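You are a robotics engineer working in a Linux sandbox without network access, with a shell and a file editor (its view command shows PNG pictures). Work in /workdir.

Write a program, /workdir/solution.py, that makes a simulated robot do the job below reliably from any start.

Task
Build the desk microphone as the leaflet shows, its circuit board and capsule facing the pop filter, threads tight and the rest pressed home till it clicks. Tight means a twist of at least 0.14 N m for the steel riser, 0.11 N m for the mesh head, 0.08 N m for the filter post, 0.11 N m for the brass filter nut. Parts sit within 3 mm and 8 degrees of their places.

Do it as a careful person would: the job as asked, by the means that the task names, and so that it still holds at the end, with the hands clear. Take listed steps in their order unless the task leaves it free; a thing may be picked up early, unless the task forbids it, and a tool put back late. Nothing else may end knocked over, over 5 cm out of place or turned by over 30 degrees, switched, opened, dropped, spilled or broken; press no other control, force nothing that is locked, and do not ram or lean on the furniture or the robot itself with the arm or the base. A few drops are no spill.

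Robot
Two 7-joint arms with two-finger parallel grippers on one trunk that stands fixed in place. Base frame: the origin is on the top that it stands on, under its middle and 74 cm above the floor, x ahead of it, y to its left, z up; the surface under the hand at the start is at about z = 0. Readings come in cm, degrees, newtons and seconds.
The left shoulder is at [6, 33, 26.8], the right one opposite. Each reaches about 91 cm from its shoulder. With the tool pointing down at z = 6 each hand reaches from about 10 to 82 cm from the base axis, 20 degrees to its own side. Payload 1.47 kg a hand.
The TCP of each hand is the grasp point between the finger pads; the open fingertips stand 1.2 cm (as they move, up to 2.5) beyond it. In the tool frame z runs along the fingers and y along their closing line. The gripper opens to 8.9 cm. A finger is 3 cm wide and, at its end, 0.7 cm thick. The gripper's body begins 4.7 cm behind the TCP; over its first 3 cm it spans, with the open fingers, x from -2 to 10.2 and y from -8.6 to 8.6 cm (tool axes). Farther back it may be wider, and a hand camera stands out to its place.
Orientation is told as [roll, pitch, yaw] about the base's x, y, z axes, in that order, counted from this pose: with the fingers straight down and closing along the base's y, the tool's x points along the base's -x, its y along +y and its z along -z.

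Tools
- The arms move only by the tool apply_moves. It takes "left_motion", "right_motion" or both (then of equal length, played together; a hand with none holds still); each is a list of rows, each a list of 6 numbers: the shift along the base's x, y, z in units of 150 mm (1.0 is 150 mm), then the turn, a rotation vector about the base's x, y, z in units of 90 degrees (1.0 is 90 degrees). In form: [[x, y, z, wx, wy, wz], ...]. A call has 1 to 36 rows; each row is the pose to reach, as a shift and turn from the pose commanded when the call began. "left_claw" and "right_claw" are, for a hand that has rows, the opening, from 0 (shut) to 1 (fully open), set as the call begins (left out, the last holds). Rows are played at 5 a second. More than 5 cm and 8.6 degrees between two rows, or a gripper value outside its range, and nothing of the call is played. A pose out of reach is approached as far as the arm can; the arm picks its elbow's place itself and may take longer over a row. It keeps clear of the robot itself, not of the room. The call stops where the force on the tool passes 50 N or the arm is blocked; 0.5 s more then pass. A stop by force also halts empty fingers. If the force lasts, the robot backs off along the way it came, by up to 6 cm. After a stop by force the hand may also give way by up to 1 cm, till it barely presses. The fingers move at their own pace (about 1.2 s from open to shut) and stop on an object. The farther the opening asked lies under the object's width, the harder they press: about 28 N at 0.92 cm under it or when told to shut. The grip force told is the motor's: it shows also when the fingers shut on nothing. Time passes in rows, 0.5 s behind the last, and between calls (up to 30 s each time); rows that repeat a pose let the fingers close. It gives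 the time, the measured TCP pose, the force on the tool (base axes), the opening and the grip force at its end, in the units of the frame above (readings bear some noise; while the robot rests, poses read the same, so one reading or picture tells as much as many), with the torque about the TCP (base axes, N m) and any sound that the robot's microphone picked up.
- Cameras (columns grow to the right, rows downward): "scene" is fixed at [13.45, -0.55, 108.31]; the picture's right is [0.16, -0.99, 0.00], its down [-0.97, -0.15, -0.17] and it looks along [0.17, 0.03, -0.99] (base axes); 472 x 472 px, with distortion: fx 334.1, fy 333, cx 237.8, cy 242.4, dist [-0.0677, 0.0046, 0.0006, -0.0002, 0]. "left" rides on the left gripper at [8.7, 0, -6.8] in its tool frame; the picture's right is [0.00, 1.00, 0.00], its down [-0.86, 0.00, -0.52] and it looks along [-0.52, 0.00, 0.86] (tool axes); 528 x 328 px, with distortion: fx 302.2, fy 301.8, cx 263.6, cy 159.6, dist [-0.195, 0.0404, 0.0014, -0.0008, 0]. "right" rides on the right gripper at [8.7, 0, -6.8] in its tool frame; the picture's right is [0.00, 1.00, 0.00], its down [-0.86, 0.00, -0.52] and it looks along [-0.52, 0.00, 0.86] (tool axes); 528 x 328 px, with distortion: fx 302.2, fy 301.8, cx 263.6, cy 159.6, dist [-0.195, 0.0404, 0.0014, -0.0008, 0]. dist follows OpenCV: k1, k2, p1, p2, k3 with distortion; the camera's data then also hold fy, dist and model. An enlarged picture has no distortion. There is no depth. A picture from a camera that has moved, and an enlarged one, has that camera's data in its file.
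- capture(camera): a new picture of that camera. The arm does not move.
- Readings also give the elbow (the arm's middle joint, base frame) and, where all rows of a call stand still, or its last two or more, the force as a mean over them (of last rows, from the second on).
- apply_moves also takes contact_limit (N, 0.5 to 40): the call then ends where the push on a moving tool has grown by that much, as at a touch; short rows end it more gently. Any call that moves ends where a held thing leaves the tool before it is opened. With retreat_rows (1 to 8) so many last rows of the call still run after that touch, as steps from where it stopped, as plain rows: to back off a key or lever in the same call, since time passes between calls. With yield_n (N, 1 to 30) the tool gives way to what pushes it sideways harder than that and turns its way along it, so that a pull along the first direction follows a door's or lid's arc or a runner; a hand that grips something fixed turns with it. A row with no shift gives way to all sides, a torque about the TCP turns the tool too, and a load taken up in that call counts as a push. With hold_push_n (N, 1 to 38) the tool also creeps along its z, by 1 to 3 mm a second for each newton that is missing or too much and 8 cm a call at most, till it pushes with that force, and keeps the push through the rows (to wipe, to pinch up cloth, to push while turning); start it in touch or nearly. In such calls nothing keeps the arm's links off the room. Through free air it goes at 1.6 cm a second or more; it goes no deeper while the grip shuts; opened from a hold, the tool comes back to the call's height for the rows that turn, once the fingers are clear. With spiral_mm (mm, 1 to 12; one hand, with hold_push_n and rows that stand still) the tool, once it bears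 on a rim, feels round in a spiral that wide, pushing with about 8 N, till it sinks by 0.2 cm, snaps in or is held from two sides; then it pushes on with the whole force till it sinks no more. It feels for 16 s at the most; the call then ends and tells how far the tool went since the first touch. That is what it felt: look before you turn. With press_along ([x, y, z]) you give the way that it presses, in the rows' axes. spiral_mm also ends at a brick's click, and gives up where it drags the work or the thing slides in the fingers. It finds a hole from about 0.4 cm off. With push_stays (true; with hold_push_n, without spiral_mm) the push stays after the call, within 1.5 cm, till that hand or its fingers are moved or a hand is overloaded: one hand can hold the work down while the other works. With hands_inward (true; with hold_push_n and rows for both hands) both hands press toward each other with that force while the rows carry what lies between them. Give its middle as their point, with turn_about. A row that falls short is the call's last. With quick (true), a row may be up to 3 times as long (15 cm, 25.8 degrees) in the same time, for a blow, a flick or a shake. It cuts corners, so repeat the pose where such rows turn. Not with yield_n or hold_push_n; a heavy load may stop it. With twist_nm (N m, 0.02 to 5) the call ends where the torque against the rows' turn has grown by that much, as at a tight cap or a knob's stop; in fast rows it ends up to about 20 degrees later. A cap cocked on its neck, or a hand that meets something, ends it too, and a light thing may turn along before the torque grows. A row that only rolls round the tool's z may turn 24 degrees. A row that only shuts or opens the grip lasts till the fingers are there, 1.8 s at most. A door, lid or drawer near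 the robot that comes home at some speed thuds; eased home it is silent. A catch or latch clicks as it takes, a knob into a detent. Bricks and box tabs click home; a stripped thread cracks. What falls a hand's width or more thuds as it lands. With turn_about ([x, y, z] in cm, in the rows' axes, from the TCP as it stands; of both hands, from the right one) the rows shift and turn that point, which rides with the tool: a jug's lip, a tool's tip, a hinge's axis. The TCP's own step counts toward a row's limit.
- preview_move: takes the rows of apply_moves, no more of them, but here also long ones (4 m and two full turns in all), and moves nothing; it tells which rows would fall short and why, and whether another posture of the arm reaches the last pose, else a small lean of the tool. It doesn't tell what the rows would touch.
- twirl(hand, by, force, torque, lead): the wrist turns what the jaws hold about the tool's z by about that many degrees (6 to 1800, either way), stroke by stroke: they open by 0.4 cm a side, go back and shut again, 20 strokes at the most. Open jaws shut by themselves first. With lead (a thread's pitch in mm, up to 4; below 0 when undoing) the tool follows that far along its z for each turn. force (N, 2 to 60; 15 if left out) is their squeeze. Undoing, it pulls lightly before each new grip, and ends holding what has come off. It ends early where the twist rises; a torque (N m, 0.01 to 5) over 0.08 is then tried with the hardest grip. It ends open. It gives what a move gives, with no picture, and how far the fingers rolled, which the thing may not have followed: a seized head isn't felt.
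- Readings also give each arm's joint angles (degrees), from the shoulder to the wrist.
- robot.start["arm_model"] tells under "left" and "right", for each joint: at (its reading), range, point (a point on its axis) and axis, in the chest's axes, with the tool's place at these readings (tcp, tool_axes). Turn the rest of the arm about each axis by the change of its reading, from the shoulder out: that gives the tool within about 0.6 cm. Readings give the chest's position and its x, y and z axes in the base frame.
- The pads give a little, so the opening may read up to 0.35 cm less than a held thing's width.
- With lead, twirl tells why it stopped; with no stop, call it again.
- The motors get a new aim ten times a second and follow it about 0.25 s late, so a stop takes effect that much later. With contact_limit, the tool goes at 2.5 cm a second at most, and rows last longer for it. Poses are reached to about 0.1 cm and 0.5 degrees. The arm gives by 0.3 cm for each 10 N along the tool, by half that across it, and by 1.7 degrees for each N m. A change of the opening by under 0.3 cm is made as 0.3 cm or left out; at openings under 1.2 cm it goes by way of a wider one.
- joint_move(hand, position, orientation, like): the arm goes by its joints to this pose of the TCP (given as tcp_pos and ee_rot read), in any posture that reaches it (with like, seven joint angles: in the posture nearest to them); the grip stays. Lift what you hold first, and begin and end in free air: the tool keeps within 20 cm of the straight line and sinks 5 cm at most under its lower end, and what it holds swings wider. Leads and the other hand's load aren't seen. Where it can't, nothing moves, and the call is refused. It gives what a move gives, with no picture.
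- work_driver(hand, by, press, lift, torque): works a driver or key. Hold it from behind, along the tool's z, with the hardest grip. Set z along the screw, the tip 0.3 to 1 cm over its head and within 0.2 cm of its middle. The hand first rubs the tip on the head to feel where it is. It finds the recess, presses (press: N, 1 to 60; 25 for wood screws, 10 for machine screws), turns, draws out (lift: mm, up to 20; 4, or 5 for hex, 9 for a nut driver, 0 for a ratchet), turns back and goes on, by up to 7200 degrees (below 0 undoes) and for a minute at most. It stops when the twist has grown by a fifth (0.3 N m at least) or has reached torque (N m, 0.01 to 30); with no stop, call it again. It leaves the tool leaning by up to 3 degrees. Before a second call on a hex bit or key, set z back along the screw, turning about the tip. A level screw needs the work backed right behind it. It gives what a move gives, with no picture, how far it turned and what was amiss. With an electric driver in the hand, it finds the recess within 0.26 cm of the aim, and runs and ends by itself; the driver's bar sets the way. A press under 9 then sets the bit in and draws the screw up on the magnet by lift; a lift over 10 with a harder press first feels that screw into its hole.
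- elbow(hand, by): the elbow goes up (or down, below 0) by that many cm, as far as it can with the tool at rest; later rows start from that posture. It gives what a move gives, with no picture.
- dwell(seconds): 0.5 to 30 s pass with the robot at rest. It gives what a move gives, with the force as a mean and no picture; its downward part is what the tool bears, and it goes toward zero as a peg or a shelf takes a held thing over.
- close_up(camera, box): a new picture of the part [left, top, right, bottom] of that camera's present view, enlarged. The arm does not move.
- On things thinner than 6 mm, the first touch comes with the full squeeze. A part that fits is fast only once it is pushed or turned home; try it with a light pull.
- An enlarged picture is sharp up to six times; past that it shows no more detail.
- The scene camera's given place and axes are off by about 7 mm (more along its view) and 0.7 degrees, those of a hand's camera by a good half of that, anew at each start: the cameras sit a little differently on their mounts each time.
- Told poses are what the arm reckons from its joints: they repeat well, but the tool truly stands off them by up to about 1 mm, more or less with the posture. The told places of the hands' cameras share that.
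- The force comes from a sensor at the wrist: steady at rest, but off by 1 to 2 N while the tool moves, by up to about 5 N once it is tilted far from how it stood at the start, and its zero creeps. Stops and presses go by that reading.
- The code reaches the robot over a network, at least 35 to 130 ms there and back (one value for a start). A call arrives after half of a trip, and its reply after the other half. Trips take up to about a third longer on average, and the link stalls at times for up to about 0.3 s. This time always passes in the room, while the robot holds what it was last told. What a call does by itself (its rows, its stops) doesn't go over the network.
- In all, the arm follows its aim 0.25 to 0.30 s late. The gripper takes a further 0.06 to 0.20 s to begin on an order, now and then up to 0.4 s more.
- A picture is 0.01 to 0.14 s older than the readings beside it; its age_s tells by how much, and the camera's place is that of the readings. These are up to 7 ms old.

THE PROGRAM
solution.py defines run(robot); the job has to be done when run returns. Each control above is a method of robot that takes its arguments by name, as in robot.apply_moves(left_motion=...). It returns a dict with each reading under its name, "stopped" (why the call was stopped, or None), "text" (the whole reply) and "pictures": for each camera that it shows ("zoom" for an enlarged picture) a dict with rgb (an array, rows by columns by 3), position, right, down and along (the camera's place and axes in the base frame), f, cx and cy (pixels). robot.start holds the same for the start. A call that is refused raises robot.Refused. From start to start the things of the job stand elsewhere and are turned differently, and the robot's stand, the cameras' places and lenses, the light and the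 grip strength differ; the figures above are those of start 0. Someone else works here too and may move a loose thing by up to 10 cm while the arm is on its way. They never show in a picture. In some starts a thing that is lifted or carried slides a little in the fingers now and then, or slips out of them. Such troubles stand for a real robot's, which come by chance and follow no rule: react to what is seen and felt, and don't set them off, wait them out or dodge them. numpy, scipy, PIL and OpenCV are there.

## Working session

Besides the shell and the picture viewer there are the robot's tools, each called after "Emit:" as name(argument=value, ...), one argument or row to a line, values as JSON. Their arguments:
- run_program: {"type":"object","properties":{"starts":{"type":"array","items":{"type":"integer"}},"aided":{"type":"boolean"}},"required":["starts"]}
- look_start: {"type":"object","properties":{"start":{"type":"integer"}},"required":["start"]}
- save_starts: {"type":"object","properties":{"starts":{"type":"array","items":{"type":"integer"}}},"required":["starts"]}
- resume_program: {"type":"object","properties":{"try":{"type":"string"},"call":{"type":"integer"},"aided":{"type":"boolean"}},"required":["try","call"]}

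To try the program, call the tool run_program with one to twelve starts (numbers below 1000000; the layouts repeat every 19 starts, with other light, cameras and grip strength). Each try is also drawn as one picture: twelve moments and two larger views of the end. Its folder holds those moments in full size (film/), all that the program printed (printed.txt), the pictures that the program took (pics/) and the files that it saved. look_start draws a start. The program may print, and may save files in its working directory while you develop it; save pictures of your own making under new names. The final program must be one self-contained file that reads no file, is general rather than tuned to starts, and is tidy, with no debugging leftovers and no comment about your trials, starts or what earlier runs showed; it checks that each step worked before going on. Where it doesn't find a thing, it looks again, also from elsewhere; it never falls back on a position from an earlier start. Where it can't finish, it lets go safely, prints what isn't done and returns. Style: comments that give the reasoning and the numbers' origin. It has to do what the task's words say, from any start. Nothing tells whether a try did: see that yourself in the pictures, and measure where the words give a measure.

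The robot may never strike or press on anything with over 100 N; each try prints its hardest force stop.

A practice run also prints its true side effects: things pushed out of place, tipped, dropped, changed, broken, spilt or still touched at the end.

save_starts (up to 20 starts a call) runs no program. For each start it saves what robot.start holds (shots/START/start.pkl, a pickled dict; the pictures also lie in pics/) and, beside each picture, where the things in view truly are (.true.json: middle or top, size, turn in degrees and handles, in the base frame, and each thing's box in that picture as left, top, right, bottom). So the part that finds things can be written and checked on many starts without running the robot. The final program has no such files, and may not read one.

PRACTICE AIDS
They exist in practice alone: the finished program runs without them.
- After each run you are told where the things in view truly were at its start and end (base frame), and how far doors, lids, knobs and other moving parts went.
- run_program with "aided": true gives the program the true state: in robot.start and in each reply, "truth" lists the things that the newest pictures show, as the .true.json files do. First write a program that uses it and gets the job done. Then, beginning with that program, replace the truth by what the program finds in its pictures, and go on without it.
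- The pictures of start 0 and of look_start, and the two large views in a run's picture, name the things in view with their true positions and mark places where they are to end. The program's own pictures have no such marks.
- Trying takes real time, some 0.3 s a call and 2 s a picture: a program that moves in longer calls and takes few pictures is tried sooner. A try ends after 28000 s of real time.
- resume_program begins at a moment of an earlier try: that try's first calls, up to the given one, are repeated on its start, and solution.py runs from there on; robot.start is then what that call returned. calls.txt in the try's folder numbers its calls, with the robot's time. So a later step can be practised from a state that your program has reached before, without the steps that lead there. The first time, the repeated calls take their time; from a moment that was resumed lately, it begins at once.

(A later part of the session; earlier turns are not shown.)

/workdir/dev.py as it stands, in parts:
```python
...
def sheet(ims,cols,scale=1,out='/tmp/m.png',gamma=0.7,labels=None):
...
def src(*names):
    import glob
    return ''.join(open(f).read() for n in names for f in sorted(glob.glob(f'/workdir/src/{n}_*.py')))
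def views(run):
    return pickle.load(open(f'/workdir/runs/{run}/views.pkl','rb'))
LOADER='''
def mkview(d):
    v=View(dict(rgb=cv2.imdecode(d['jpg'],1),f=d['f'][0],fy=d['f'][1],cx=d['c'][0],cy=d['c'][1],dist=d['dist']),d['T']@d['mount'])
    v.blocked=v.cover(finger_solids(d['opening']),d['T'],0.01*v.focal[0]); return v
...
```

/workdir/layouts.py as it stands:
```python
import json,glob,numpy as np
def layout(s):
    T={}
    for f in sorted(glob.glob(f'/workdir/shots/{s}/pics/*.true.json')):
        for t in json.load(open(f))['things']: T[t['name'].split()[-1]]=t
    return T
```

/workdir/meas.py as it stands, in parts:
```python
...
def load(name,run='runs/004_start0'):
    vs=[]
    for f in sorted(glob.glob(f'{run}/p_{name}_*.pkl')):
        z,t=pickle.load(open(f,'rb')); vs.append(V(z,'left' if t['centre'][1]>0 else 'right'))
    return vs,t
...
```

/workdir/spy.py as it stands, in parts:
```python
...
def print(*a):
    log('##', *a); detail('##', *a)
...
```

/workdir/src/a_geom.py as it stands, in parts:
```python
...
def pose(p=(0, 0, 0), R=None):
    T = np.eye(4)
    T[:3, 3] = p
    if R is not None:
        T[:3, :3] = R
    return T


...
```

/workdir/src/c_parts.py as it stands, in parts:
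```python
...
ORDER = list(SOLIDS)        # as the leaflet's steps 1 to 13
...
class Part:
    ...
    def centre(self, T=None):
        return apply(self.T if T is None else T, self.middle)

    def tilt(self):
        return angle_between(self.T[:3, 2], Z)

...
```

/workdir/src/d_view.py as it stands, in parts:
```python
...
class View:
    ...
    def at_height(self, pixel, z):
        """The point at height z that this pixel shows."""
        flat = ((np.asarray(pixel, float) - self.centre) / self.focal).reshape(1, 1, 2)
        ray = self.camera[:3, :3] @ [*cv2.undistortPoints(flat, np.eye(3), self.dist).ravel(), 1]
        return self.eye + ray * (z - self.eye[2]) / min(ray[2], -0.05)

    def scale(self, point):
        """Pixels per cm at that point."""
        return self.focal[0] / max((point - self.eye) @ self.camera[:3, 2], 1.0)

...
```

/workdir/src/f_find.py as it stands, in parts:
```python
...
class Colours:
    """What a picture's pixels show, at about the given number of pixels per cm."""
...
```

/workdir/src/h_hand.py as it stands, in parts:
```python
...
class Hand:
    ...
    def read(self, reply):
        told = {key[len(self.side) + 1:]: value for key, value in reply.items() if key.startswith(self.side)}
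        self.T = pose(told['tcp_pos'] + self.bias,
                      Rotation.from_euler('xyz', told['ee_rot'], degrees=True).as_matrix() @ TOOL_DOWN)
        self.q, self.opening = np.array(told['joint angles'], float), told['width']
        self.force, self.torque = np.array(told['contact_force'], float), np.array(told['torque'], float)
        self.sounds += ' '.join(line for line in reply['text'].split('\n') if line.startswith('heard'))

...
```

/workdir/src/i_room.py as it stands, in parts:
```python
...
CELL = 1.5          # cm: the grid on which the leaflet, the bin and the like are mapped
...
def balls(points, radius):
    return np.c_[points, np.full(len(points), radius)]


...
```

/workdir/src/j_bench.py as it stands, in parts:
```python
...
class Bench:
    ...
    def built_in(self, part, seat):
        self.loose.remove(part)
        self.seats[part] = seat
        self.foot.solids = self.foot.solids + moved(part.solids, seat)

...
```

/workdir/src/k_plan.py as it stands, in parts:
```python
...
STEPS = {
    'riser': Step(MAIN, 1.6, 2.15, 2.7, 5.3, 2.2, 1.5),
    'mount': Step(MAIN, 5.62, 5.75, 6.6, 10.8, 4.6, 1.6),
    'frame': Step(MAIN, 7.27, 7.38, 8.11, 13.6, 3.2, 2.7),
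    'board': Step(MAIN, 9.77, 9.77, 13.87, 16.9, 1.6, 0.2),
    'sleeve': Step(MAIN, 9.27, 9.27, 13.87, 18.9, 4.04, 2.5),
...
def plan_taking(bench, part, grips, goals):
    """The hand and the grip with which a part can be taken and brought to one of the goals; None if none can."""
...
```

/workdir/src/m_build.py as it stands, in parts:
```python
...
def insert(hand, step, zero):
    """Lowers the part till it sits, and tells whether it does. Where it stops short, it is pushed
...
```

```bash
cd /workdir && cat src/b_shapes.py src/d_view.py
```

```text
# ======================================================================================
# Shapes. A part is a list of simple solids; each can tell which edges a camera would
# see on it, and whether a point lies inside it.
# ======================================================================================
SKIN = 0.025    # a line of sight may graze a solid this deep, so that it doesn't hide its own edges


class Lathe:
    """A solid of revolution about z, given by its outline of (radius, height) corners."""

    def __init__(self, outline, place=None, unseen=()):
        self.outline = np.array(outline, float)
        self.place = pose() if place is None else place
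        self.unseen = unseen        # corners that make no clean edge in a picture
        self.low = self.outline[:, 1].min() - 0.1
        cells = np.round((self.outline - [0, self.low]) / SKIN).astype(np.int32)
        cells[cells[:, 0] == 0, 0] = -3
        section = np.zeros(tuple(cells.max(0)[::-1] + 4), np.uint8)
        cv2.fillPoly(section, [cells], 1)
        self.section = cv2.erode(section, np.ones((3, 3), np.uint8)).astype(bool)
        rims = self.corners().reshape(len(self.outline), -1, 3)
        self.pieces = np.concatenate([rims, np.roll(rims, -1, 0)], 1)     # convex, and together the whole
        self.pieces = self.pieces[np.diff(self.outline[:, 1], append=self.outline[0, 1]) > 0]

    def contains(self, p):
        col = (np.hypot(p[..., 0], p[..., 1]) / SKIN + 0.5).astype(int)
        row = ((p[..., 2] - self.low) / SKIN + 0.5).astype(int)
        return self.section[np.clip(row, 0, len(self.section) - 1),
                            np.minimum(col, self.section.shape[1] - 1)]

    def corners(self, outline=None):
        a = np.linspace(0, 2 * np.pi, 24, endpoint=False)
        return np.vstack([np.c_[r * np.cos(a), r * np.sin(a), 0 * a + z]
                          for r, z in (self.outline if outline is None else outline)])

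    def surface(self):
        return self.corners(subdivided(self.outline))

    def edges(self, eye, gap):
        """Points and directions of the rims, and of the flanks' contours as seen from eye."""
        found = []
        for i, (r, z) in enumerate(self.outline):
            if r > 0 and i not in self.unseen:
                a = np.linspace(0, 2 * np.pi, max(20, int(2 * np.pi * r / gap)), endpoint=False)
                found.append((np.c_[r * np.cos(a), r * np.sin(a), 0 * a + z],
                              np.c_[-np.sin(a), np.cos(a), 0 * a]))
            r2, z2 = self.outline[(i + 1) % len(self.outline)]
            if abs(z2 - z) > 0.25 and r > 0 and r2 > 0:
                c = (r + (r2 - r) / (z2 - z) * (eye[2] - z)) / (np.hypot(eye[0], eye[1]) + 1e-9)
                for side in (-1, 1) if abs(c) < 1 else ():
                    out = level(heading(eye) + side * np.degrees(np.arccos(c)))
                    found.append(line_points(out * r + Z * z, out * r2 + Z * z2, gap))
        return found


class Prism:
    """A convex outline (anticlockwise) drawn out along z from low to high."""

    def __init__(self, outline, low, high, place=None):
        self.outline, self.low, self.high = np.array(outline, float), low, high
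        self.place = pose() if place is None else place
        self.along = unit(np.roll(self.outline, -1, 0) - self.outline)
        self.normals = self.along[:, ::-1] * [1, -1]
        self.reach = (self.normals * self.outline).sum(1) - SKIN
        self.pieces = self.corners()[None]

    def contains(self, p):
        inside = (p[..., 2] > self.low + SKIN) & (p[..., 2] < self.high - SKIN)
        inside[inside] = (p[inside][:, :2] @ self.normals.T < self.reach).all(1)
        return inside

    def corners(self):
        return np.array([[*c, z] for c in self.outline for z in (self.low, self.high)])

    def surface(self):
        return np.array([[*c, z] for c in subdivided(self.outline) for z in subdivided([self.low, self.high])])

    def edges(self, eye, gap):
        found = []
        for i, a in enumerate(self.outline):
            b = self.outline[(i + 1) % len(self.outline)]
            found += [line_points([*a, z], [*b, z], gap) for z in (self.low, self.high)]
            if self.along[i] @ self.along[i - 1] < 0.5:
                found.append(line_points([*a, self.low], [*a, self.high], gap))
        return found


def subdivided(outline):
    """A closed outline with a point at least every 0.3 cm."""
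    return np.concatenate([np.linspace(a, b, int(np.linalg.norm(b - a) / 0.3) + 1, endpoint=False)
                           for a, b in zip(np.array(outline), np.roll(outline, -1, 0))])


def line_points(a, b, gap):
    a, b = np.array(a, float), np.array(b, float)
    n = max(1, int(np.linalg.norm(b - a) / gap))
    return a + np.outer((np.arange(n) + 0.5) / n, b - a), np.tile(unit(b - a), (n, 1))


def box(x, y, z, place=None):
    return Prism([(x[0], y[0]), (x[1], y[0]), (x[1], y[1]), (x[0], y[1])], *z, place)


def rounded(circles):
    """The outline that a band takes round these (x, y, radius) circles."""
    a = np.linspace(0, 2 * np.pi, 48, endpoint=False)
    points = np.vstack([np.c_[x + r * np.cos(a), y + r * np.sin(a)] for x, y, r in circles])
    return cv2.convexHull(points.astype(np.float32))[:, 0].astype(float)


def placed(solids, T):
    """The solids of a part at the pose T, as (solid, pose) pairs."""
    return [(s, T @ s.place) for s in solids]


def moved(solids, T):
    """Copies of the solids that stand at the pose T."""
    copies = [copy.copy(solid) for solid in solids]
    for solid in copies:
        solid.place = T @ solid.place
    return copies


def hidden(points, eye, bodies, depth=9.0):
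    """Which points have one of the bodies between them and the eye (within depth of them)."""
    steps = np.r_[np.arange(0.07, 1.0, 0.07), np.arange(1.0, depth, 0.15)]
    sight = unit(eye - points)
    out = np.zeros(len(points), bool)
    for solid, T in bodies:
        open_ = np.flatnonzero(~out)
        start, way = apply(inv(T), points[open_]), sight[open_] @ T[:3, :3]
        out[open_] = solid.contains(start[:, None] + way[:, None] * steps[:, None]).any(1)
    return out


def visible_edges(solids, T, eye, gap, others=()):
    """Points and directions of the edges that are seen from eye on a part at the pose T."""
    points, ways = [], []
    bodies = placed(solids, T)
    for solid, S in bodies:
        for p, d in solid.edges(apply(inv(S), eye), gap):
            points.append(apply(S, p))
            ways.append(d @ S[:3, :3].T)
    points, ways = np.vstack(points), np.vstack(ways)
    seen = ~hidden(points, eye, bodies + list(others))
    return points[seen], ways[seen]


# ======================================================================================
# Pictures, and fitting a known shape to the edges in them.
# ======================================================================================
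WIDTH, HEIGHT = 528, 328    # px, of every picture from a hand's camera


class View:
    """A picture with the pose of its camera (x to the right, y down, z along the view)."""

    def __init__(self, picture, camera):
        self.rgb = picture['rgb']
        self.camera, self.eye = camera, camera[:3, 3]
        self.focal = np.array([picture['f'], picture.get('fy', picture['f'])], float)
        self.centre = np.array([picture['cx'], picture['cy']], float)
        self.dist = np.array(picture.get('dist', np.zeros(5)), float)
        # The root evens out the grain, so that an edge counts alike in light and shade.
        self.tone = np.sqrt(cv2.GaussianBlur(self.rgb.astype(np.float32), (0, 0), 1.0) + 4)
        self.blocked = np.zeros((HEIGHT, WIDTH), bool)      # where the hand hides the room
        self.fields = {}

    def project(self, points):
        q = (np.asarray(points, float) - self.eye) @ self.camera[:3, :3]
        xy = q[..., :2] / np.maximum(q[..., 2:], 0.5)
        if self.dist.any():
            k1, k2, p1, p2, _ = self.dist
            x, y = xy[..., 0], xy[..., 1]
            r2 = np.minimum(x * x + y * y, 2.0)     # the lens model ends just outside the picture
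            grow = 1 + k1 * r2 + k2 * r2 * r2 + 2 * p1 * y + 2 * p2 * x
            xy = np.stack([x * grow + p2 * r2, y * grow + p1 * r2], -1)
        return xy * self.focal + self.centre

    def at_height(self, pixel, z):
        """The point at height z that this pixel shows."""
        flat = ((np.asarray(pixel, float) - self.centre) / self.focal).reshape(1, 1, 2)
        ray = self.camera[:3, :3] @ [*cv2.undistortPoints(flat, np.eye(3), self.dist).ravel(), 1]
        return self.eye + ray * (z - self.eye[2]) / min(ray[2], -0.05)

    def scale(self, point):
        """Pixels per cm at that point."""
        return self.focal[0] / max((point - self.eye) @ self.camera[:3, 2], 1.0)

    def shows(self, pixels, margin=3):
        """Which pixels lie in the picture, and not behind the hand."""
        inside = ((pixels >= margin) & (pixels < [WIDTH - 1 - margin, HEIGHT - 1 - margin])).all(-1)
        at = np.clip(pixels + 0.5, 0, [WIDTH - 1, HEIGHT - 1]).astype(int)
        return inside & ~self.blocked[at[..., 1], at[..., 0]]

    def outline(self, solids, T):
        """The convex patches that a shape at the pose T covers in the picture."""
        patches = []
        for solid, S in placed(solids, T):
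            pieces = apply(S, solid.pieces)
            patches += list(self.project(pieces[((pieces - self.eye) @ self.camera[:3, 2]).min(1) > 0.5]))
        return patches

    def cover(self, solids, T, grow=0):
        mask = paint(self.outline(solids, T), (HEIGHT, WIDTH))
        return (cv2.dilate(mask, disc(grow)) if grow else mask) > 0

    def normals(self, points, ways):
        """The pixels of edge points, and the directions across their edges."""
        pixels = self.project(points)
        return pixels, unit(self.project(points + 0.01 * ways) - pixels)[:, ::-1] * [1, -1]

    def nearest_edges(self, pixels, across, reach):
        """For each point: how far across its edge the best edge of the picture lies, and how clear it is."""
        steps = np.arange(-reach - 1, reach + 1.01, 0.5)
        lines = pixels[:, None] + across[:, None] * steps[:, None]
        profile = 0
        for aside in (-2, 0, 2):    # the mean along the edge calms the grain
            at = (lines + aside * (across[:, ::-1] * [1, -1])[:, None]).astype(np.float32)
            profile = profile + cv2.remap(self.tone, at, None, cv2.INTER_LINEAR, None, cv2.BORDER_REPLICATE) / 3
        slope = np.linalg.norm(profile[:, 2:] - profile[:, :-2], axis=2)
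        before, here, after, steps = slope[:, :-2], slope[:, 1:-1], slope[:, 2:], steps[2:-2]
        merit = (here >= before) * (here >= after) * here / (here + FAINT) * np.exp(-(steps / reach) ** 2)
        best = np.arange(len(merit)), merit.argmax(1)
        a, b, c = before[best], here[best], after[best]
        offset = steps[best[1]] + 0.5 * np.clip(0.5 * (a - c) / (a - 2 * b + c - 1e-9), -1, 1)
        return offset, b * b / (b * b + FAINT ** 2) * (merit[best] > 0)

    def edge_field(self, blur):
        """The edges' directions as complex numbers of twice their angle, up to 1 long. Texture and
        grain point all ways and so cancel out; an edge counts the same whichever side is the brighter."""
        if blur not in self.fields:
            soft = cv2.GaussianBlur(self.tone, (0, 0), 0.8)
            du, dv = cv2.Sobel(soft, -1, 1, 0) / 8, cv2.Sobel(soft, -1, 0, 1) / 8
            field = np.dstack([(du * du - dv * dv).sum(2), 2 * (du * dv).sum(2)])
            field /= (du * du + dv * dv).sum(2)[..., None] + (0.6 * FAINT) ** 2
            crest = cv2.Canny((du * 1000).astype(np.int16), (dv * 1000).astype(np.int16), 30, 50, L2gradient=True)
            field[self.blocked | (crest == 0)] = 0
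            field = cv2.GaussianBlur(field, (0, 0), blur) * np.float32(2.3 * blur)     # 1 again on a clean edge
            field /= np.maximum(np.linalg.norm(field, axis=2, keepdims=True), 1)
            field = cv2.copyMakeBorder(field, 1, 1, 1, 1, cv2.BORDER_CONSTANT, value=0)
            self.fields[blur] = field.view(np.complex64)[..., 0]
        return self.fields[blur]

    def support(self, pixels, across, blur):
        """How well the picture bears out an edge at each of these points, from -1 to 1."""
        u, v = np.moveaxis(np.clip(pixels + 1.5, 0, [WIDTH + 1, HEIGHT + 1]).astype(np.int16), -1, 0)
        return (self.edge_field(blur)[v, u] * (across[..., 0] - 1j * across[..., 1]).astype(np.complex64) ** 2).real


FAINT = 0.25    # a slope of View.tone per pixel, some three times that of the grain


def disc(radius):
    return cv2.getStructuringElement(cv2.MORPH_ELLIPSE, (2 * int(radius) + 1,) * 2)


def paint(patches, shape):
    mask = np.zeros(shape, np.uint8)
    for patch in patches:
        corners = np.clip(patch * 8, -2e5, 2e5).astype(np.int32)
        cv2.fillConvexPoly(mask, cv2.convexHull(corners), 1, cv2.LINE_8, 3)
    return mask


def freedom(shifts=(), turns=(), shift=0.01, turn=0.1):
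    """How unsure a pose is, as a covariance: by shift (cm) and turn (degrees) in all ways,
    and more along or about the given vectors, whose lengths tell by how much."""
    C = np.diag([shift ** 2] * 3 + [turn ** 2] * 3)
    for v in shifts:
        C[:3, :3] += np.outer(v, v)
    for v in turns:
        C[3:, 3:] += np.outer(v, v)
    return C


def settle(sight, T, plane, reach, axis=Z, swing=0):
    """The pose near T at which a shape's edges are best borne out by one picture. All shifts within
    reach along the plane's two vectors are tried, with all turns within swing about the axis."""
    view, edges = sight
    points, ways = edges(T)
    seen = np.flatnonzero(view.shows(view.project(points), -20))
    if len(seen) < 8:
        return T
    seen = seen[::max(1, len(seen) // 120)]
    points, ways, middle = points[seen], ways[seen], points[seen].mean(0)
    step = max(2.0 / view.scale(middle), reach / 10)
    line = np.arange(-int(reach / step), int(reach / step) + 1) * step
    grid = np.stack(np.meshgrid(line, line), -1).reshape(-1, 2)
    grid = grid[np.hypot(*grid.T) <= reach + step / 2]
    shifts = (view.project(middle + grid @ np.array(plane)) - view.project(middle)).astype(np.float32)
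    count = int(np.radians(swing) * np.linalg.norm(points - middle, axis=1).max() / (1.5 * step))
    best = -np.inf, T
    for angle in np.linspace(-swing, swing, 2 * count + 1) if count else [0]:
        R = rot(axis, angle)
        pixels, across = view.normals(middle + (points - middle) @ R.T, ways @ R.T)
        merit = view.support(pixels.astype(np.float32) + shifts[:, None], across, 1.8).mean(1)
        merit -= 0.03 * ((grid ** 2).sum(1) / reach ** 2 + (angle / max(swing, 1)) ** 2)    # of equals, the nearest
        if merit.max() > best[0]:
            best = merit.max(), shifted(turned(T, R, middle), grid[merit.argmax()] @ np.array(plane))
    return best[1]


def fit_edges(sights, T, unsure, reach=0.15):
    """Moves the pose T so that a shape's edges fall on those in the pictures.

    sights: (view, edges) pairs, where edges(T) gives the points and directions to be seen.
    reach: how far off (cm) the edges may be at first. Returns the pose, and how well the
    pictures bear out its edges (0 for a wrong pose, 0.5 to 1 for a right one).
    """
    stiffness, moved, support = np.linalg.inv(unsure), np.zeros(6), []
    for k, reach in enumerate(np.minimum(reach, [1, 0.12, 0.08, 0.06, 0.04, 0.04])):
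        if k % 3 == 0:
            drawn, drawn_at = [edges(T) for _, edges in sights], inv(T)
        rows, misses, weights, support = [], [], [], []
        for (view, _), (points, ways) in zip(sights, drawn):
            points, ways = apply(T @ drawn_at, points), ways @ (T @ drawn_at)[:3, :3].T
            seen = view.shows(view.project(points))
            if seen.sum() < 8:
                continue
            points, (pixels, across) = points[seen], view.normals(points[seen], ways[seen])
            scale = view.scale(points.mean(0))
            near = max(reach * scale, 2.0)
            offset, clear = view.nearest_edges(pixels, across, near)
            clear *= np.clip(view.support(pixels + across * offset[:, None], across, 1.0), 0, 1)
            support.append(view.support(pixels, across, 1.0))
            pull = np.stack([((view.project(points + 0.01 * e) - pixels) * across).sum(1) for e in np.eye(3)], 1) * 100
            rows.append(np.c_[pull, np.radians(np.cross(points - T[:3, 3], pull))] / scale)
            misses.append(offset / scale)
            # The errors of a picture's points go together; they count as 20 readings of 0.02 cm each.
            weights.append(clear / (1 + (offset / (0.4 * near)) ** 2) * 20 / len(points) / max(0.02, reach / 3) ** 2)
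        if not rows:
            return T, 0.0
        J, miss, weight = np.vstack(rows), np.concatenate(misses), np.concatenate(weights)
        step = np.linalg.solve(J.T @ (J * weight[:, None]) + stiffness, J.T @ (weight * miss) - stiffness @ moved)
        moved += step
        T = pose(T[:3, 3] + step[:3], rot(step[3:]) @ T[:3, :3])
    return T, float(np.concatenate(support).mean())
```

```bash
cd /workdir && cat src/e_arm.py src/f_find.py; cat plansim.py dev.py clut.py; ls runs | tail -15
```

```text
# ======================================================================================
# The arms: kinematics from the robot's own model, and the hand's outline.
# ======================================================================================
FULL_OPENING = 8.9
JOINT_MARGIN = 3.0      # degrees: the robot's choice of posture differs from Chain's by about 2


def tip_reach(opening):
    """How far the fingertips stand beyond the TCP (found by touching the bench with them)."""
    return float(np.interp(opening, [0, 1, 2, 3, 4, 5, 7, 8.9], [2.42, 2.46, 2.49, 2.47, 2.38, 2.26, 1.82, 1.17]))


def hand_shape(opening, load=None):
    """The hand and what it holds, as (pose, boxes) pairs. Boxes are alike on both sides of y, and are rows of
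    low corner, high corner and rounding. The sizes were felt out by touching the bench with the hand."""
    tip, half = tip_reach(opening), opening / 2
    boxes = [[-1.55, half, tip - 4.0, 1.55, half + 0.6, tip, 0],            # fingertip
             [-1.5, half, tip - 5.0, 1.5, half + 1.4, tip - 0.95, 0],       # finger
             [-1.7, half, tip - 7.0, 1.7, half + 2.4, tip - 3.9, 0],        # linkage
             [-1.7, half, tip - 8.0, 1.7, half + 4.0, tip - 5.5, 0],
             [-1.7, 0, -9.0, 1.7, min(half + 5.2, 8.6), -4.2, 0],           # knuckle
             [-2.0, 0, -8.0, 2.0, 5.3, -4.7, 0],                            # body
             [-1.75, 0, -15.0, 1.75, 3.3, -8.0, 2.0],
             [-5.55, 0, -15.0, 0, 1.65, -8.4, 0],                           # cable guard
             [3.0, 0, -10.0, 9.8, 1.0, -7.8, 1.6],                          # camera
             [0, 0, -27.0, 0, 0, -15.0, 4.2]]                               # wrist
    shape = [(pose(), np.array(boxes))]
    if load:
        half = load.part.corners.max(0) - load.part.middle
        shape.append((load.G @ pose(load.part.middle), np.array([[*(-half * [1, 0, 1]), *half, 0]])))
    return shape


class Chain:
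    """One arm's kinematics."""

    def __init__(self, model, chest):
        self.at = np.array(model['at'], float)
        self.limits = np.array(model['range'], float)
        self.points = apply(chest, model['point'])
        self.axes = unit(np.array(model['axis']) @ chest[:3, :3].T)
        self.tool = chest @ pose(model['tcp'], Rotation.from_matrix(np.array(model['tool_axes']).T).as_matrix())
        self.shoulder = self.points[1]

    def forward(self, q):
        """The joints' points and axes, and the tool's pose, at the joint angles q."""
        R, t = np.eye(3), np.zeros(3)
        points, axes = np.empty((7, 3)), np.empty((7, 3))
        for i in range(7):
            points[i], axes[i] = R @ self.points[i] + t, R @ self.axes[i]
            R = R @ rot(self.axes[i], q[i] - self.at[i])
            t = points[i] - R @ self.points[i]
        return points, axes, pose(t, R) @ self.tool

    def solve(self, goal, q, upright=0.0, steps=30):
        """Joint angles near q that reach the goal, or None. upright pulls the elbow upward."""
        q = np.array(q, float)
        lever = 20.0    # cm: weighs a turn against a shift
        for _ in range(steps):
            points, axes, T = self.forward(q)
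            turn = np.radians(rotvec(goal[:3, :3] @ T[:3, :3].T))
            miss = np.r_[goal[:3, 3] - T[:3, 3], lever * turn]
            J = np.vstack([np.cross(axes, T[:3, 3] - points).T, lever * axes.T])
            solver = J.T @ np.linalg.inv(J @ J.T + np.eye(6))
            wish = np.zeros(7)
            wish[2] = -np.radians(q[2]) * upright
            step = np.degrees(solver @ miss + wish - solver @ (J @ wish))
            if np.linalg.norm(miss) < 0.05 and np.abs(step).max() < 1:
                return q
            q = q + step * min(1.0, 25 / np.abs(step).max())
        return q if np.linalg.norm(miss) < 0.3 else None

    def margin(self, q):
        return min((q - self.limits[:, 0]).min(), (self.limits[:, 1] - q).min())


# ======================================================================================
# Telling the parts from the bench, and from each other.
# ======================================================================================
BENCH_TINT = np.array([-0.42, -0.19])   # the blue mat's log(R/B) and log(G/B) under white light


def tint_of(rgb, blur):
    logs = np.log(cv2.GaussianBlur(rgb.astype(np.float32), (0, 0), blur) + 6)
    return logs[..., :2] - logs[..., 2:]


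def colour_cast(view):
    """By how much this camera and the light shift all colours; the mat fills most of a wide picture."""
    tint = tint_of(view.rgb, 3)[view.rgb[..., 2] > 60]
    return np.median(tint[tint[:, 0] < np.percentile(tint[:, 0], 10) + 0.2], 0) - BENCH_TINT


class Colours:
    """What a picture's pixels show, at about the given number of pixels per cm."""

    def __init__(self, view, cast, scale, shrink=1.0):
        self.shrink = shrink
        rgb, blocked = (cv2.resize(a, None, fx=shrink, fy=shrink, interpolation=cv2.INTER_AREA)
                        for a in (view.rgb, view.blocked.astype(np.uint8)))
        tint = tint_of(rgb, 0.8) - cast
        strength, hue = np.linalg.norm(tint, axis=2), np.degrees(np.arctan2(tint[..., 1], tint[..., 0])) % 360
        vivid = (strength > 0.35) & (blocked == 0)
        self.hues = {'red': vivid & ((hue < 16) | (hue > 320)), 'orange': vivid & (hue > 14) & (hue < 35),
                     'yellow': vivid & (hue > 33) & (hue < 65), 'green': vivid & (hue > 80) & (hue < 175),
                     'blue': vivid & (hue > 195) & (hue < 230) & (strength > 0.72)}
        # The bench is a wide stretch that is blue and without edges. Shade keeps its tint.
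        off = np.linalg.norm(tint - BENCH_TINT, axis=2)
        light = np.log(cv2.GaussianBlur(rgb.astype(np.float32).mean(2), (0, 0), 1.0) + 10)
        smooth = np.hypot(cv2.Sobel(light, -1, 1, 0), cv2.Sobel(light, -1, 0, 1)) / 8 < 0.04
        plain = ((off < 0.24) & smooth & (blocked == 0)).astype(np.uint8)
        _, labels, stats, _ = cv2.connectedComponentsWithStats(plain, connectivity=4)
        wide = stats[:, cv2.CC_STAT_AREA] > 14 * scale ** 2      # more than fits inside the ring
        wide[0] = False
        self.bench = wide[labels] | ((cv2.dilate(wide[labels].astype(np.uint8), disc(1)) > 0) & (off < 0.24))
        # Evidence of a thing, from -1 to 1. Sharp shadows and mirrored blue say next to nothing.
        usual = np.median(light[self.bench]) if self.bench.any() else 0
        sure = np.maximum((off - 0.12) / 0.15, (light - usual - 0.2) / 0.15)
        shade = np.clip((usual - light - 0.15) / 0.5, 0, 0.7)
        self.evidence = np.where(self.bench, shade - 1, np.clip(sure, 0.25, 1)).astype(np.float32) * (blocked == 0)

    def place(self, patches):
        return [(patch + 0.5) * self.shrink - 0.5 for patch in patches]

    def suits(self, name, mask):
        """Whether the pixels under the mask have the colours of that part."""
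        shares = {hue: where[mask].mean() for hue, where in self.hues.items()}
        hue, least = HUES.get(name, (None, 0))
        foreign = sum(share for other, share in shares.items() if other not in (hue, 'blue'))     # steel mirrors blue
        return shares.get(hue, 0) >= least and foreign < (0.25 if hue is None else 0.35 + shares[hue])


def stencil(patches, shape, rim):
    """1 inside a shape and -0.5 in a rim around it: a thing must fill it and end with it."""
    inside = paint(patches, shape)
    return (1.5 * inside - 0.5 * cv2.dilate(inside, disc(rim))).astype(np.float32)


def guesses(part, view, colours, at, spread):
    """Poses within spread of the point at whose outlines match the picture best."""
    scale = view.scale(at) * colours.shrink
    rim, slack = max(2, round(0.35 * scale)), int(spread * scale) + 1
    border = int(part.size * scale * 1.5) + slack + rim
    evidence = cv2.copyMakeBorder(colours.evidence, *[border] * 4, cv2.BORDER_CONSTANT, value=0)
    found = []
    for k, rest in enumerate(part.rests):
        upright = abs(rest[2, 2]) > 0.999
        span = PERIOD.get(part.name, 360 * (part.name in ROLLS)) if upright else 360
        for yaw in np.arange(0, span or 1, 10 if part.size > 9 else 15):
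            R = rot(Z, yaw) @ rest
            rise = part.centre(part.resting(R, at))[2]
            below = view.at_height(view.project(at), rise) * [1, 1, 0] + Z * at[2]
            T = part.resting(R, below)
            patches = colours.place(view.outline(part.solids, T))
            low = np.floor(np.vstack(patches).min(0)).astype(int) - rim - 1
            size = np.ceil(np.vstack(patches).max(0)).astype(int) + rim + 2 - low
            (left, top), (right, bottom) = low + border - slack, low + size + border + slack
            if min(left, top) < 0 or right > evidence.shape[1] or bottom > evidence.shape[0]:
                continue
            shape = stencil([patch - low for patch in patches], size[::-1], rim)
            _, merit, _, best = cv2.minMaxLoc(cv2.matchTemplate(evidence[top:bottom, left:right], shape, cv2.TM_CCORR))
            middle = part.centre(T)
            move = view.at_height(view.project(middle) + (np.array(best) - slack) / colours.shrink, middle[2]) - middle
            found.append((merit, merit / np.abs(shape).sum(), k, yaw, shifted(T, move)))
    found.sort(key=lambda guess: -guess[0])
    kept = []
    for merit, share, k, yaw, T in found:
        if share > 0.25 and merit > 0.7 * found[0][0] and len(kept) < 8 \
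                and all(k != k2 or abs(wrap(yaw - yaw2)) > 25 for k2, yaw2, _ in kept) \
                and sum(k == k2 for k2, _, _ in kept) < 4:
            kept.append((k, yaw, T))
    return [T for _, _, T in kept]


def edges_of(solids, view, others=()):
    """What fit_edges needs to draw a shape for this view, with a point for every five pixels."""
    return view, lambda T: visible_edges(solids, T, view.eye, max(0.08, 5 / view.scale(T[:3, 3])), others)


def on_bench(part, T):
    """The ways in which a resting part can differ from the pose T."""
    lying = abs(T[2, 2]) < 0.999
    turns = [15 * Z * (lying or part.name in ROLLS), 15 * T[:3, 2] * (lying and part.name == 'frame')]
    return freedom([X, Y], turns)


def recognise(parts, view, cast, at, spread, expected=None):
    """The (merit, part, pose) of every reading of what this picture shows near the point at."""
    def covered(part, T):
        return paint(colours.place(view.outline(part.solids, T)), colours.bench.shape)

    readings = []
    shrink = min(1.0, (7 if min(part.size for part in parts) < 16 else 3) / view.scale(at))
    colours = Colours(view, cast, view.scale(at) * shrink, shrink)
    for part in parts:
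        tries = [T for T in guesses(part, view, colours, at, spread) if colours.suits(part.name, covered(part, T) > 0)]
        for T in tries + [part.T] * (part is expected):
            sight = edges_of(part.solids, view)
            T = settle(sight, T, (X, Y), 0.7, Z, 20 * (part.name in ROLLS or abs(T[2, 2]) < 0.999))
            T, support = fit_edges([sight], T, on_bench(part, T))
            inside = covered(part, T)
            rim = cv2.dilate(inside, disc(3)) > cv2.dilate(inside, disc(1))
            if inside.any() and rim.any():
                contrast = (colours.evidence[inside > 0].mean() - colours.evidence[rim].mean()) / 2
                readings.append((support + contrast, part, T))
    return sorted(readings, key=lambda reading: -reading[0])


# offline planner test on true layouts (no vision, no physics)
from dev import *
from layouts import layout
import sys,time,types
exec(src(*'abcdefghijk'))
def fake(s):
    st=pickle.load(open(f'shots/{s}/start.pkl','rb')); r=types.SimpleNamespace(start=st); b=Bench(r); L=layout(s)
    if s==1: L['nut']=dict(centre=[19,-13,.7],yaw=0,tilt=0)
    for P in [b.foot]+b.loose:
        t=L.get(P.name)
        if t is None: t=dict(centre=[45,-40,1],yaw=0,tilt=90*(P.name=='riser'))
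        c=np.array([*t['centre'][:2],0.])
        if P.name=='foot': R=rot(Z,t['yaw']); P.T=pose(c-R@[1.9,1,0],R)
        else: P.T=P.resting(rot(Z,t['yaw']*(P.name in ROLLS or t['tilt']>0))@min(P.rests,key=lambda R:abs(angle_between(R[:,2],Z)-t['tilt'])),c)
    C=b.clutter; cells=C.cells; f=cells[...,0]>76
    for n in ('leaflet','station'):
        if n in L:
            t=L[n]; l=(cells-[*t['centre'][:2],0])@rot(Z,t['yaw']); m=(abs(l[...,0])<t['size'][0]/2)&(abs(l[...,1])<t['size'][1]/2)&(l[...,2]<t['size'][2])
            if n=='leaflet': m&=l[...,2]<(l[...,1]+t['size'][1]/2)*26.5/13+1
            f|=m
    C.filled=f; C.balls=balls(cells[f&~binary_erosion(f,border_value=1)],0.8*CELL)
    return b
if __name__=='__main__':
  for s in map(int,sys.argv[1:]):
    b=fake(s); out=[]; t00=time.time()
    for part in list(b.loose):
        for it in range(4):
            t0=time.time(); up=part.tilt()<5; kind='B' if up else 'T'
            plan=plan_taking(b,part,next_grips,seat_goals if up else bench_goals)
            if plan is None: kind='S'; plan=plan_taking(b,part,shifting_grips,bench_goals)
            if plan is None: out.append(f'{part.name}:FAIL({time.time()-t0:.0f}s)'); break
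            h=plan.hand; load=Load(part,inv(plan.grip.T)@part.T,plan.grip.width,plan.grip.R)
            q=traced(h.chain,plan.q,plan.descent+way(plan.descent[-1],plan.grip.T),np.array([[0,0,99,0.]]))
            if q is None: out.append('NOTRACE'); q=h.postures(plan.grip.T)[0]
            w=next(carry_ways(b,h,q,plan.grip.T,load,(seat_goals if kind=='B' else bench_goals)(b,h,load),40),None)
            if w is None: out.append(f'{part.name}:NOCARRY'); break
            dt=time.time()-t0
            out.append(f"{part.name[:3]}:{kind}{h.side[0]}"+(f"[{(len(w[1])-2)*SPIN}]" if len(w[1])>2 else '')+(f'({dt:.0f}s)' if dt>3 else ''))
            if kind=='B': break
            part.T=w[1][-1]@load.G
            if part.tilt()<5 and part.name not in ROLLS: part.T=pose(part.T[:3,3])
        st=STEPS[part.name]; b.built_in(part,pose([*st.xy,st.home]))
    print(s,' '.join(out),f'{time.time()-t00:.0f}s',flush=True)
import pickle,glob,numpy as np,cv2
from PIL import Image
np.set_printoptions(precision=3,suppress=True,linewidth=170)
def data(run):
    D=pickle.load(open(run+'/data.pkl','rb'))
    for d in D: d['z']['rgb']=cv2.imdecode(d['z']['rgb'],1)
    return D
def sheet(ims,cols,scale=1,out='/tmp/m.png',gamma=0.7,labels=None):
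    ims=[np.array(i) for i in ims]
    ims=[cv2.resize((255*(i/255.)**gamma).astype(np.uint8),None,fx=scale,fy=scale,interpolation=cv2.INTER_AREA if scale<1 else cv2.INTER_CUBIC) for i in ims]
    h=max(i.shape[0] for i in ims); w=max(i.shape[1] for i in ims)
    W=np.zeros((h*((len(ims)+cols-1)//cols),w*cols,3),np.uint8)
    for k,i in enumerate(ims):
        if i.ndim==2: i=np.dstack([i]*3)
        if labels: i=cv2.putText(np.ascontiguousarray(i),str(labels[k]),(2,11),0,.4,(255,255,0),1)
        W[k//cols*h:k//cols*h+i.shape[0],k%cols*w:k%cols*w+i.shape[1]]=i
    Image.fromarray(W).save(out)
def src(*names):
    import glob
    return ''.join(open(f).read() for n in names for f in sorted(glob.glob(f'/workdir/src/{n}_*.py')))
def views(run):
    return pickle.load(open(f'/workdir/runs/{run}/views.pkl','rb'))
LOADER='''
def mkview(d):
    v=View(dict(rgb=cv2.imdecode(d['jpg'],1),f=d['f'][0],fy=d['f'][1],cx=d['c'][0],cy=d['c'][1],dist=d['dist']),d['T']@d['mount'])
    v.blocked=v.cover(finger_solids(d['opening']),d['T'],0.01*v.focal[0]); return v
def draw(v,solids,T,im=None,col=(255,0,0),others=()):
    im=v.rgb.copy() if im is None else im
    p,_=edges_of(solids,v,others)[1](T)
    for u in v.project(p).round().astype(int): cv2.circle(im,tuple(u.tolist()),1,col,-1) if abs(u).max()<5000 else 0
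    return im
'''
from dev import *
from layouts import layout
import sys
ims=[]
for r in sys.argv[1:]:
    f=np.load(f'runs/{r}/clutter.npy'); s=int(r.split('start')[1])%19
    h=(f*np.arange(1,f.shape[2]+1)).max(2)*1.5
    im=cv2.applyColorMap((h*9).astype(np.uint8),cv2.COLORMAP_JET)[...,::-1].copy(); im[h==0]=40
    im=np.vstack([np.full((17,im.shape[1],3),40,np.uint8),im])
    im=cv2.resize(im,None,fx=4.5,fy=4.5,interpolation=cv2.INTER_NEAREST)
    px=lambda p:(int((p[1]+75.75)*3),int((p[0]+0.25)*3))
    for n,t in layout(s).items():
        if 'size' not in t: continue
        if n in('leaflet','station','foot'):
            a=np.radians(t['yaw']); R=np.array([[np.cos(a),-np.sin(a)],[np.sin(a),np.cos(a)]])
            c=[px(np.array(t['centre'][:2])+R@(np.array(t['size'][:2])/2*k)) for k in ((1,1),(1,-1),(-1,-1),(-1,1))]
            cv2.polylines(im,[np.array(c)],True,(255,255,255),1)
        else: cv2.circle(im,px(t['centre']),4,(255,255,255),1)
    ims.append(im[::-1,::-1])
sheet(ims,3,1,gamma=1,labels=sys.argv[1:])
031_start0
031_start5
032_start0
033_start0
033_start1
033_start10
033_start11
033_start2
033_start3
033_start4
033_start5
033_start6
033_start7
033_start8
033_start9
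```

```bash
cd /workdir && cat > /tmp/cv.py <<'E'
from dev import *
import sys
exec(src(*'abcdefghij')); exec(LOADER)
ims=[];lab=[]
for r in sys.argv[1:]:
    V=[d for d in views(r) if d['tag']=='survey/look' and d['dist'].any()]
    for d in V[:6]:
        v=mkview(d); sc=v.scale(v.at_height(v.centre,0)); c=Colours(v,d['cast'],sc)
        im=v.rgb.copy(); im[c.bench]=im[c.bench]*0.5+np.array([0,100,0]); im[v.blocked]//=3
        ims.append(im); lab.append(f"{r} {d['side']} {v.eye.round(0)}")
sheet(ims,3,0.9,labels=lab)
E
OMP_NUM_THREADS=1 timeout 200 python3 -c "import sys; sys.path.insert(0,'.'); sys.argv=['x','033_start2','033_start9']; exec(open('/tmp/cv.py').read())"
```

```text
(no output)
```

View /tmp/m.png

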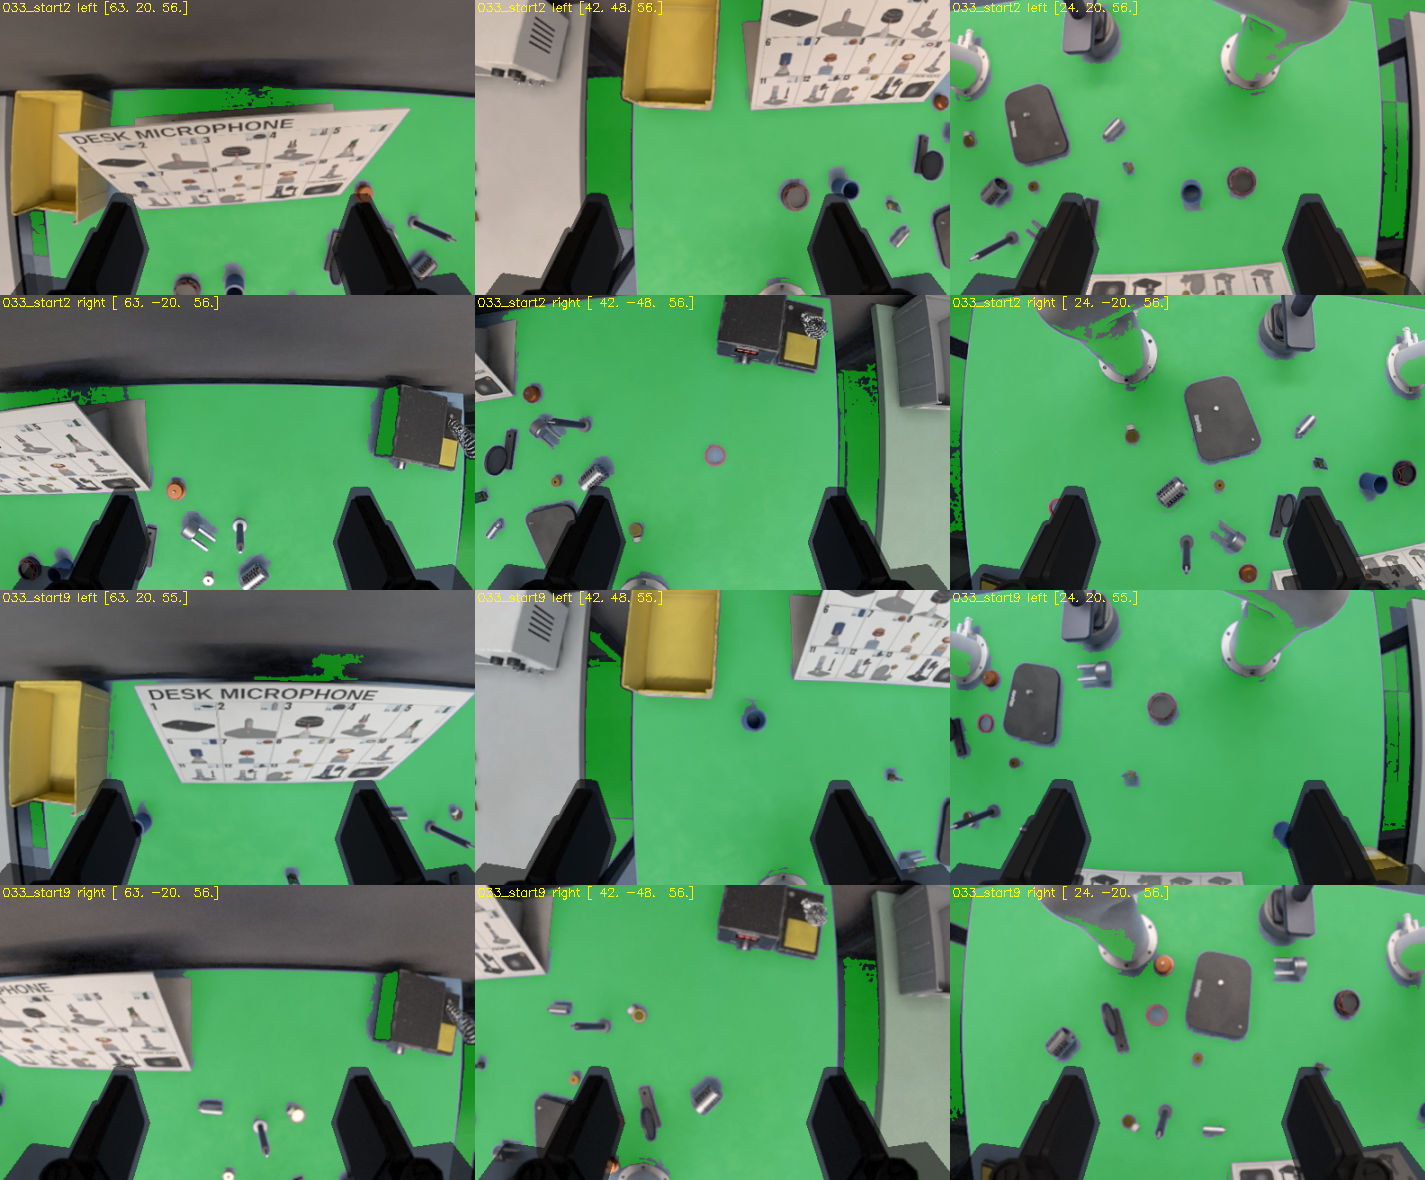

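```bash
cd /workdir && cat > /tmp/pc.py <<'E'
import plansim as P, numpy as np, time
from plansim import *
for s in range(19):
    L=layout(s); print(s,{n:(np.round(t['centre'],0).tolist(),np.round(t['size'],1).tolist(),round(t['yaw'])) for n,t in L.items() if n not in ORDER and 'size' in t})
for s,name,upto in ((1,'riser',0),(3,'board',3),(8,'mount',1),(9,'deck',5),(2,'filter',10)):
    for real in (0,1):
        b=fake(s)
        for part in list(b.loose)[:upto]:
            st=STEPS[part.name]; b.built_in(part,pose([*st.xy,st.home]))
        if real:
            C=b.clutter; f=np.load(f'runs/033_start{s}/clutter.npy'); C.balls=balls(C.cells[f&~binary_erosion(f,border_value=1)],0.8*CELL)
        part=b.loose[0]; up=part.tilt()<5
        p=plan_taking(b,part,next_grips,seat_goals if up else bench_goals); p2=plan_taking(b,part,shifting_grips,bench_goals)
        print(s,part.name,part.centre().round(0),'real map' if real else 'true', p and p.hand.side, p2 and p2.hand.side)
E
OMP_NUM_THREADS=1 timeout 500 python3 -c "import sys; sys.path.insert(0,'.'); exec(open('/tmp/pc.py').read())"; grep -h -E "##|CRASH|TAKE deck|Error" runs/033_start9/log.txt | cut -c1-170 | tail -22
```

```text
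0 {'leaflet': ([66.0, 24.0, 13.0], [42.0, 19.3, 26.5], -84)}
1 {'leaflet': ([68.0, 34.0, 13.0], [42.0, 19.3, 26.5], -88)}
2 {'station': ([65.0, -60.0, 7.0], [21.0, 14.6, 13.5], -100), 'leaflet': ([60.0, 20.0, 13.0], [42.0, 19.3, 26.5], -86)}
3 {'leaflet': ([63.0, 29.0, 13.0], [42.0, 19.3, 26.5], -96)}
4 {'leaflet': ([64.0, 14.0, 13.0], [42.0, 19.3, 26.5], -101), 'station': ([70.0, -60.0, 7.0], [21.0, 14.6, 13.5], -100)}
5 {'leaflet': ([65.0, 18.0, 13.0], [42.0, 19.3, 26.5], -96)}
6 {'leaflet': ([57.0, 23.0, 13.0], [42.0, 19.3, 26.5], -88), 'station': ([60.0, -55.0, 7.0], [21.0, 14.6, 13.5], -100)}
7 {'leaflet': ([66.0, 28.0, 13.0], [42.0, 19.3, 26.5], -94), 'station': ([70.0, -45.0, 7.0], [21.0, 14.6, 13.5], -100)}
8 {'leaflet': ([67.0, 31.0, 13.0], [42.0, 19.3, 26.5], -88)}
9 {'leaflet': ([63.0, 11.0, 13.0], [42.0, 19.3, 26.5], -90), 'station': ([65.0, -60.0, 7.0], [21.0, 14.6, 13.5], -100)}
10 {'station': ([65.0, -55.0, 7.0], [21.0, 14.6, 13.5], -100), 'leaflet': ([62.0, 28.0, 13.0], [42.0, 19.3, 26.5], -91)}
11 {'leaflet': ([67.0, 14.0, 13.0], [42.0, 19.3, 26.5], -89), 'station': ([70.0, -60.0, 7.0], [21.0, 14.6, 13.5], -100)}
12 {'leaflet': ([67.0, 20.0, 13.0], [42.0, 19.3, 26.5], -89), 'station': ([70.0, -60.0, 7.0], [21.0, 14.6, 13.5], -100)}
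13 {'leaflet': ([67.0, 26.0, 13.0], [42.0, 19.3, 26.5], -90)}
14 {'leaflet': ([64.0, 25.0, 13.0], [42.0, 19.3, 26.5], -88)}
15 {'leaflet': ([64.0, 17.0, 13.0], [42.0, 19.3, 26.5], -93)}
16 {'leaflet': ([68.0, 26.0, 13.0], [42.0, 19.3, 26.5], -90), 'station': ([70.0, -50.0, 7.0], [21.0, 14.6, 13.5], -100)}
17 {'leaflet': ([67.0, 16.0, 13.0], [42.0, 19.3, 26.5], -93)}
18 {'leaflet': ([58.0, 15.0, 13.0], [42.0, 19.3, 26.5], -90)}
1 riser [48. 52.  1.] true left left
1 riser [48. 52.  1.] real map None None
3 board [47. 22.  2.] true left left
3 board [47. 22.  2.] real map left left
8 mount [49. 54.  1.] true left left
8 mount [49. 54.  1.] real map None None
9 deck [ 11. -25.   1.] true None left
9 deck [ 11. -25.   1.] real map None left
2 filter [39. -1.  4.] true left left
2 filter [39. -1.  4.] real map None None
[111 226s] ## Setback: a move of the right arm was refused (it found no way there; nothing moved).
[649 1060s] ## riser False turned 1756 twist 0.0
[680 1112s] ## mount snap True
[729 1216s] ## Setback: the frame lies otherwise than it seemed.
[761 1266s] ## frame snap True
[817 1368s] TAKE deck left shifting_grips at [ 11.9 -25.    2.9] yaw -140 lean 20 w 3.98/5.08
[821 1375s] ## Setback: the left arm can't take the deck that way.
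[844 1428s] ## Setback: the left arm can't take the ring that way.
[846 1434s] ## Setback: the left arm can't take the ring that way.
[905 1559s] ## Not done: there is no way to take the deck.
```

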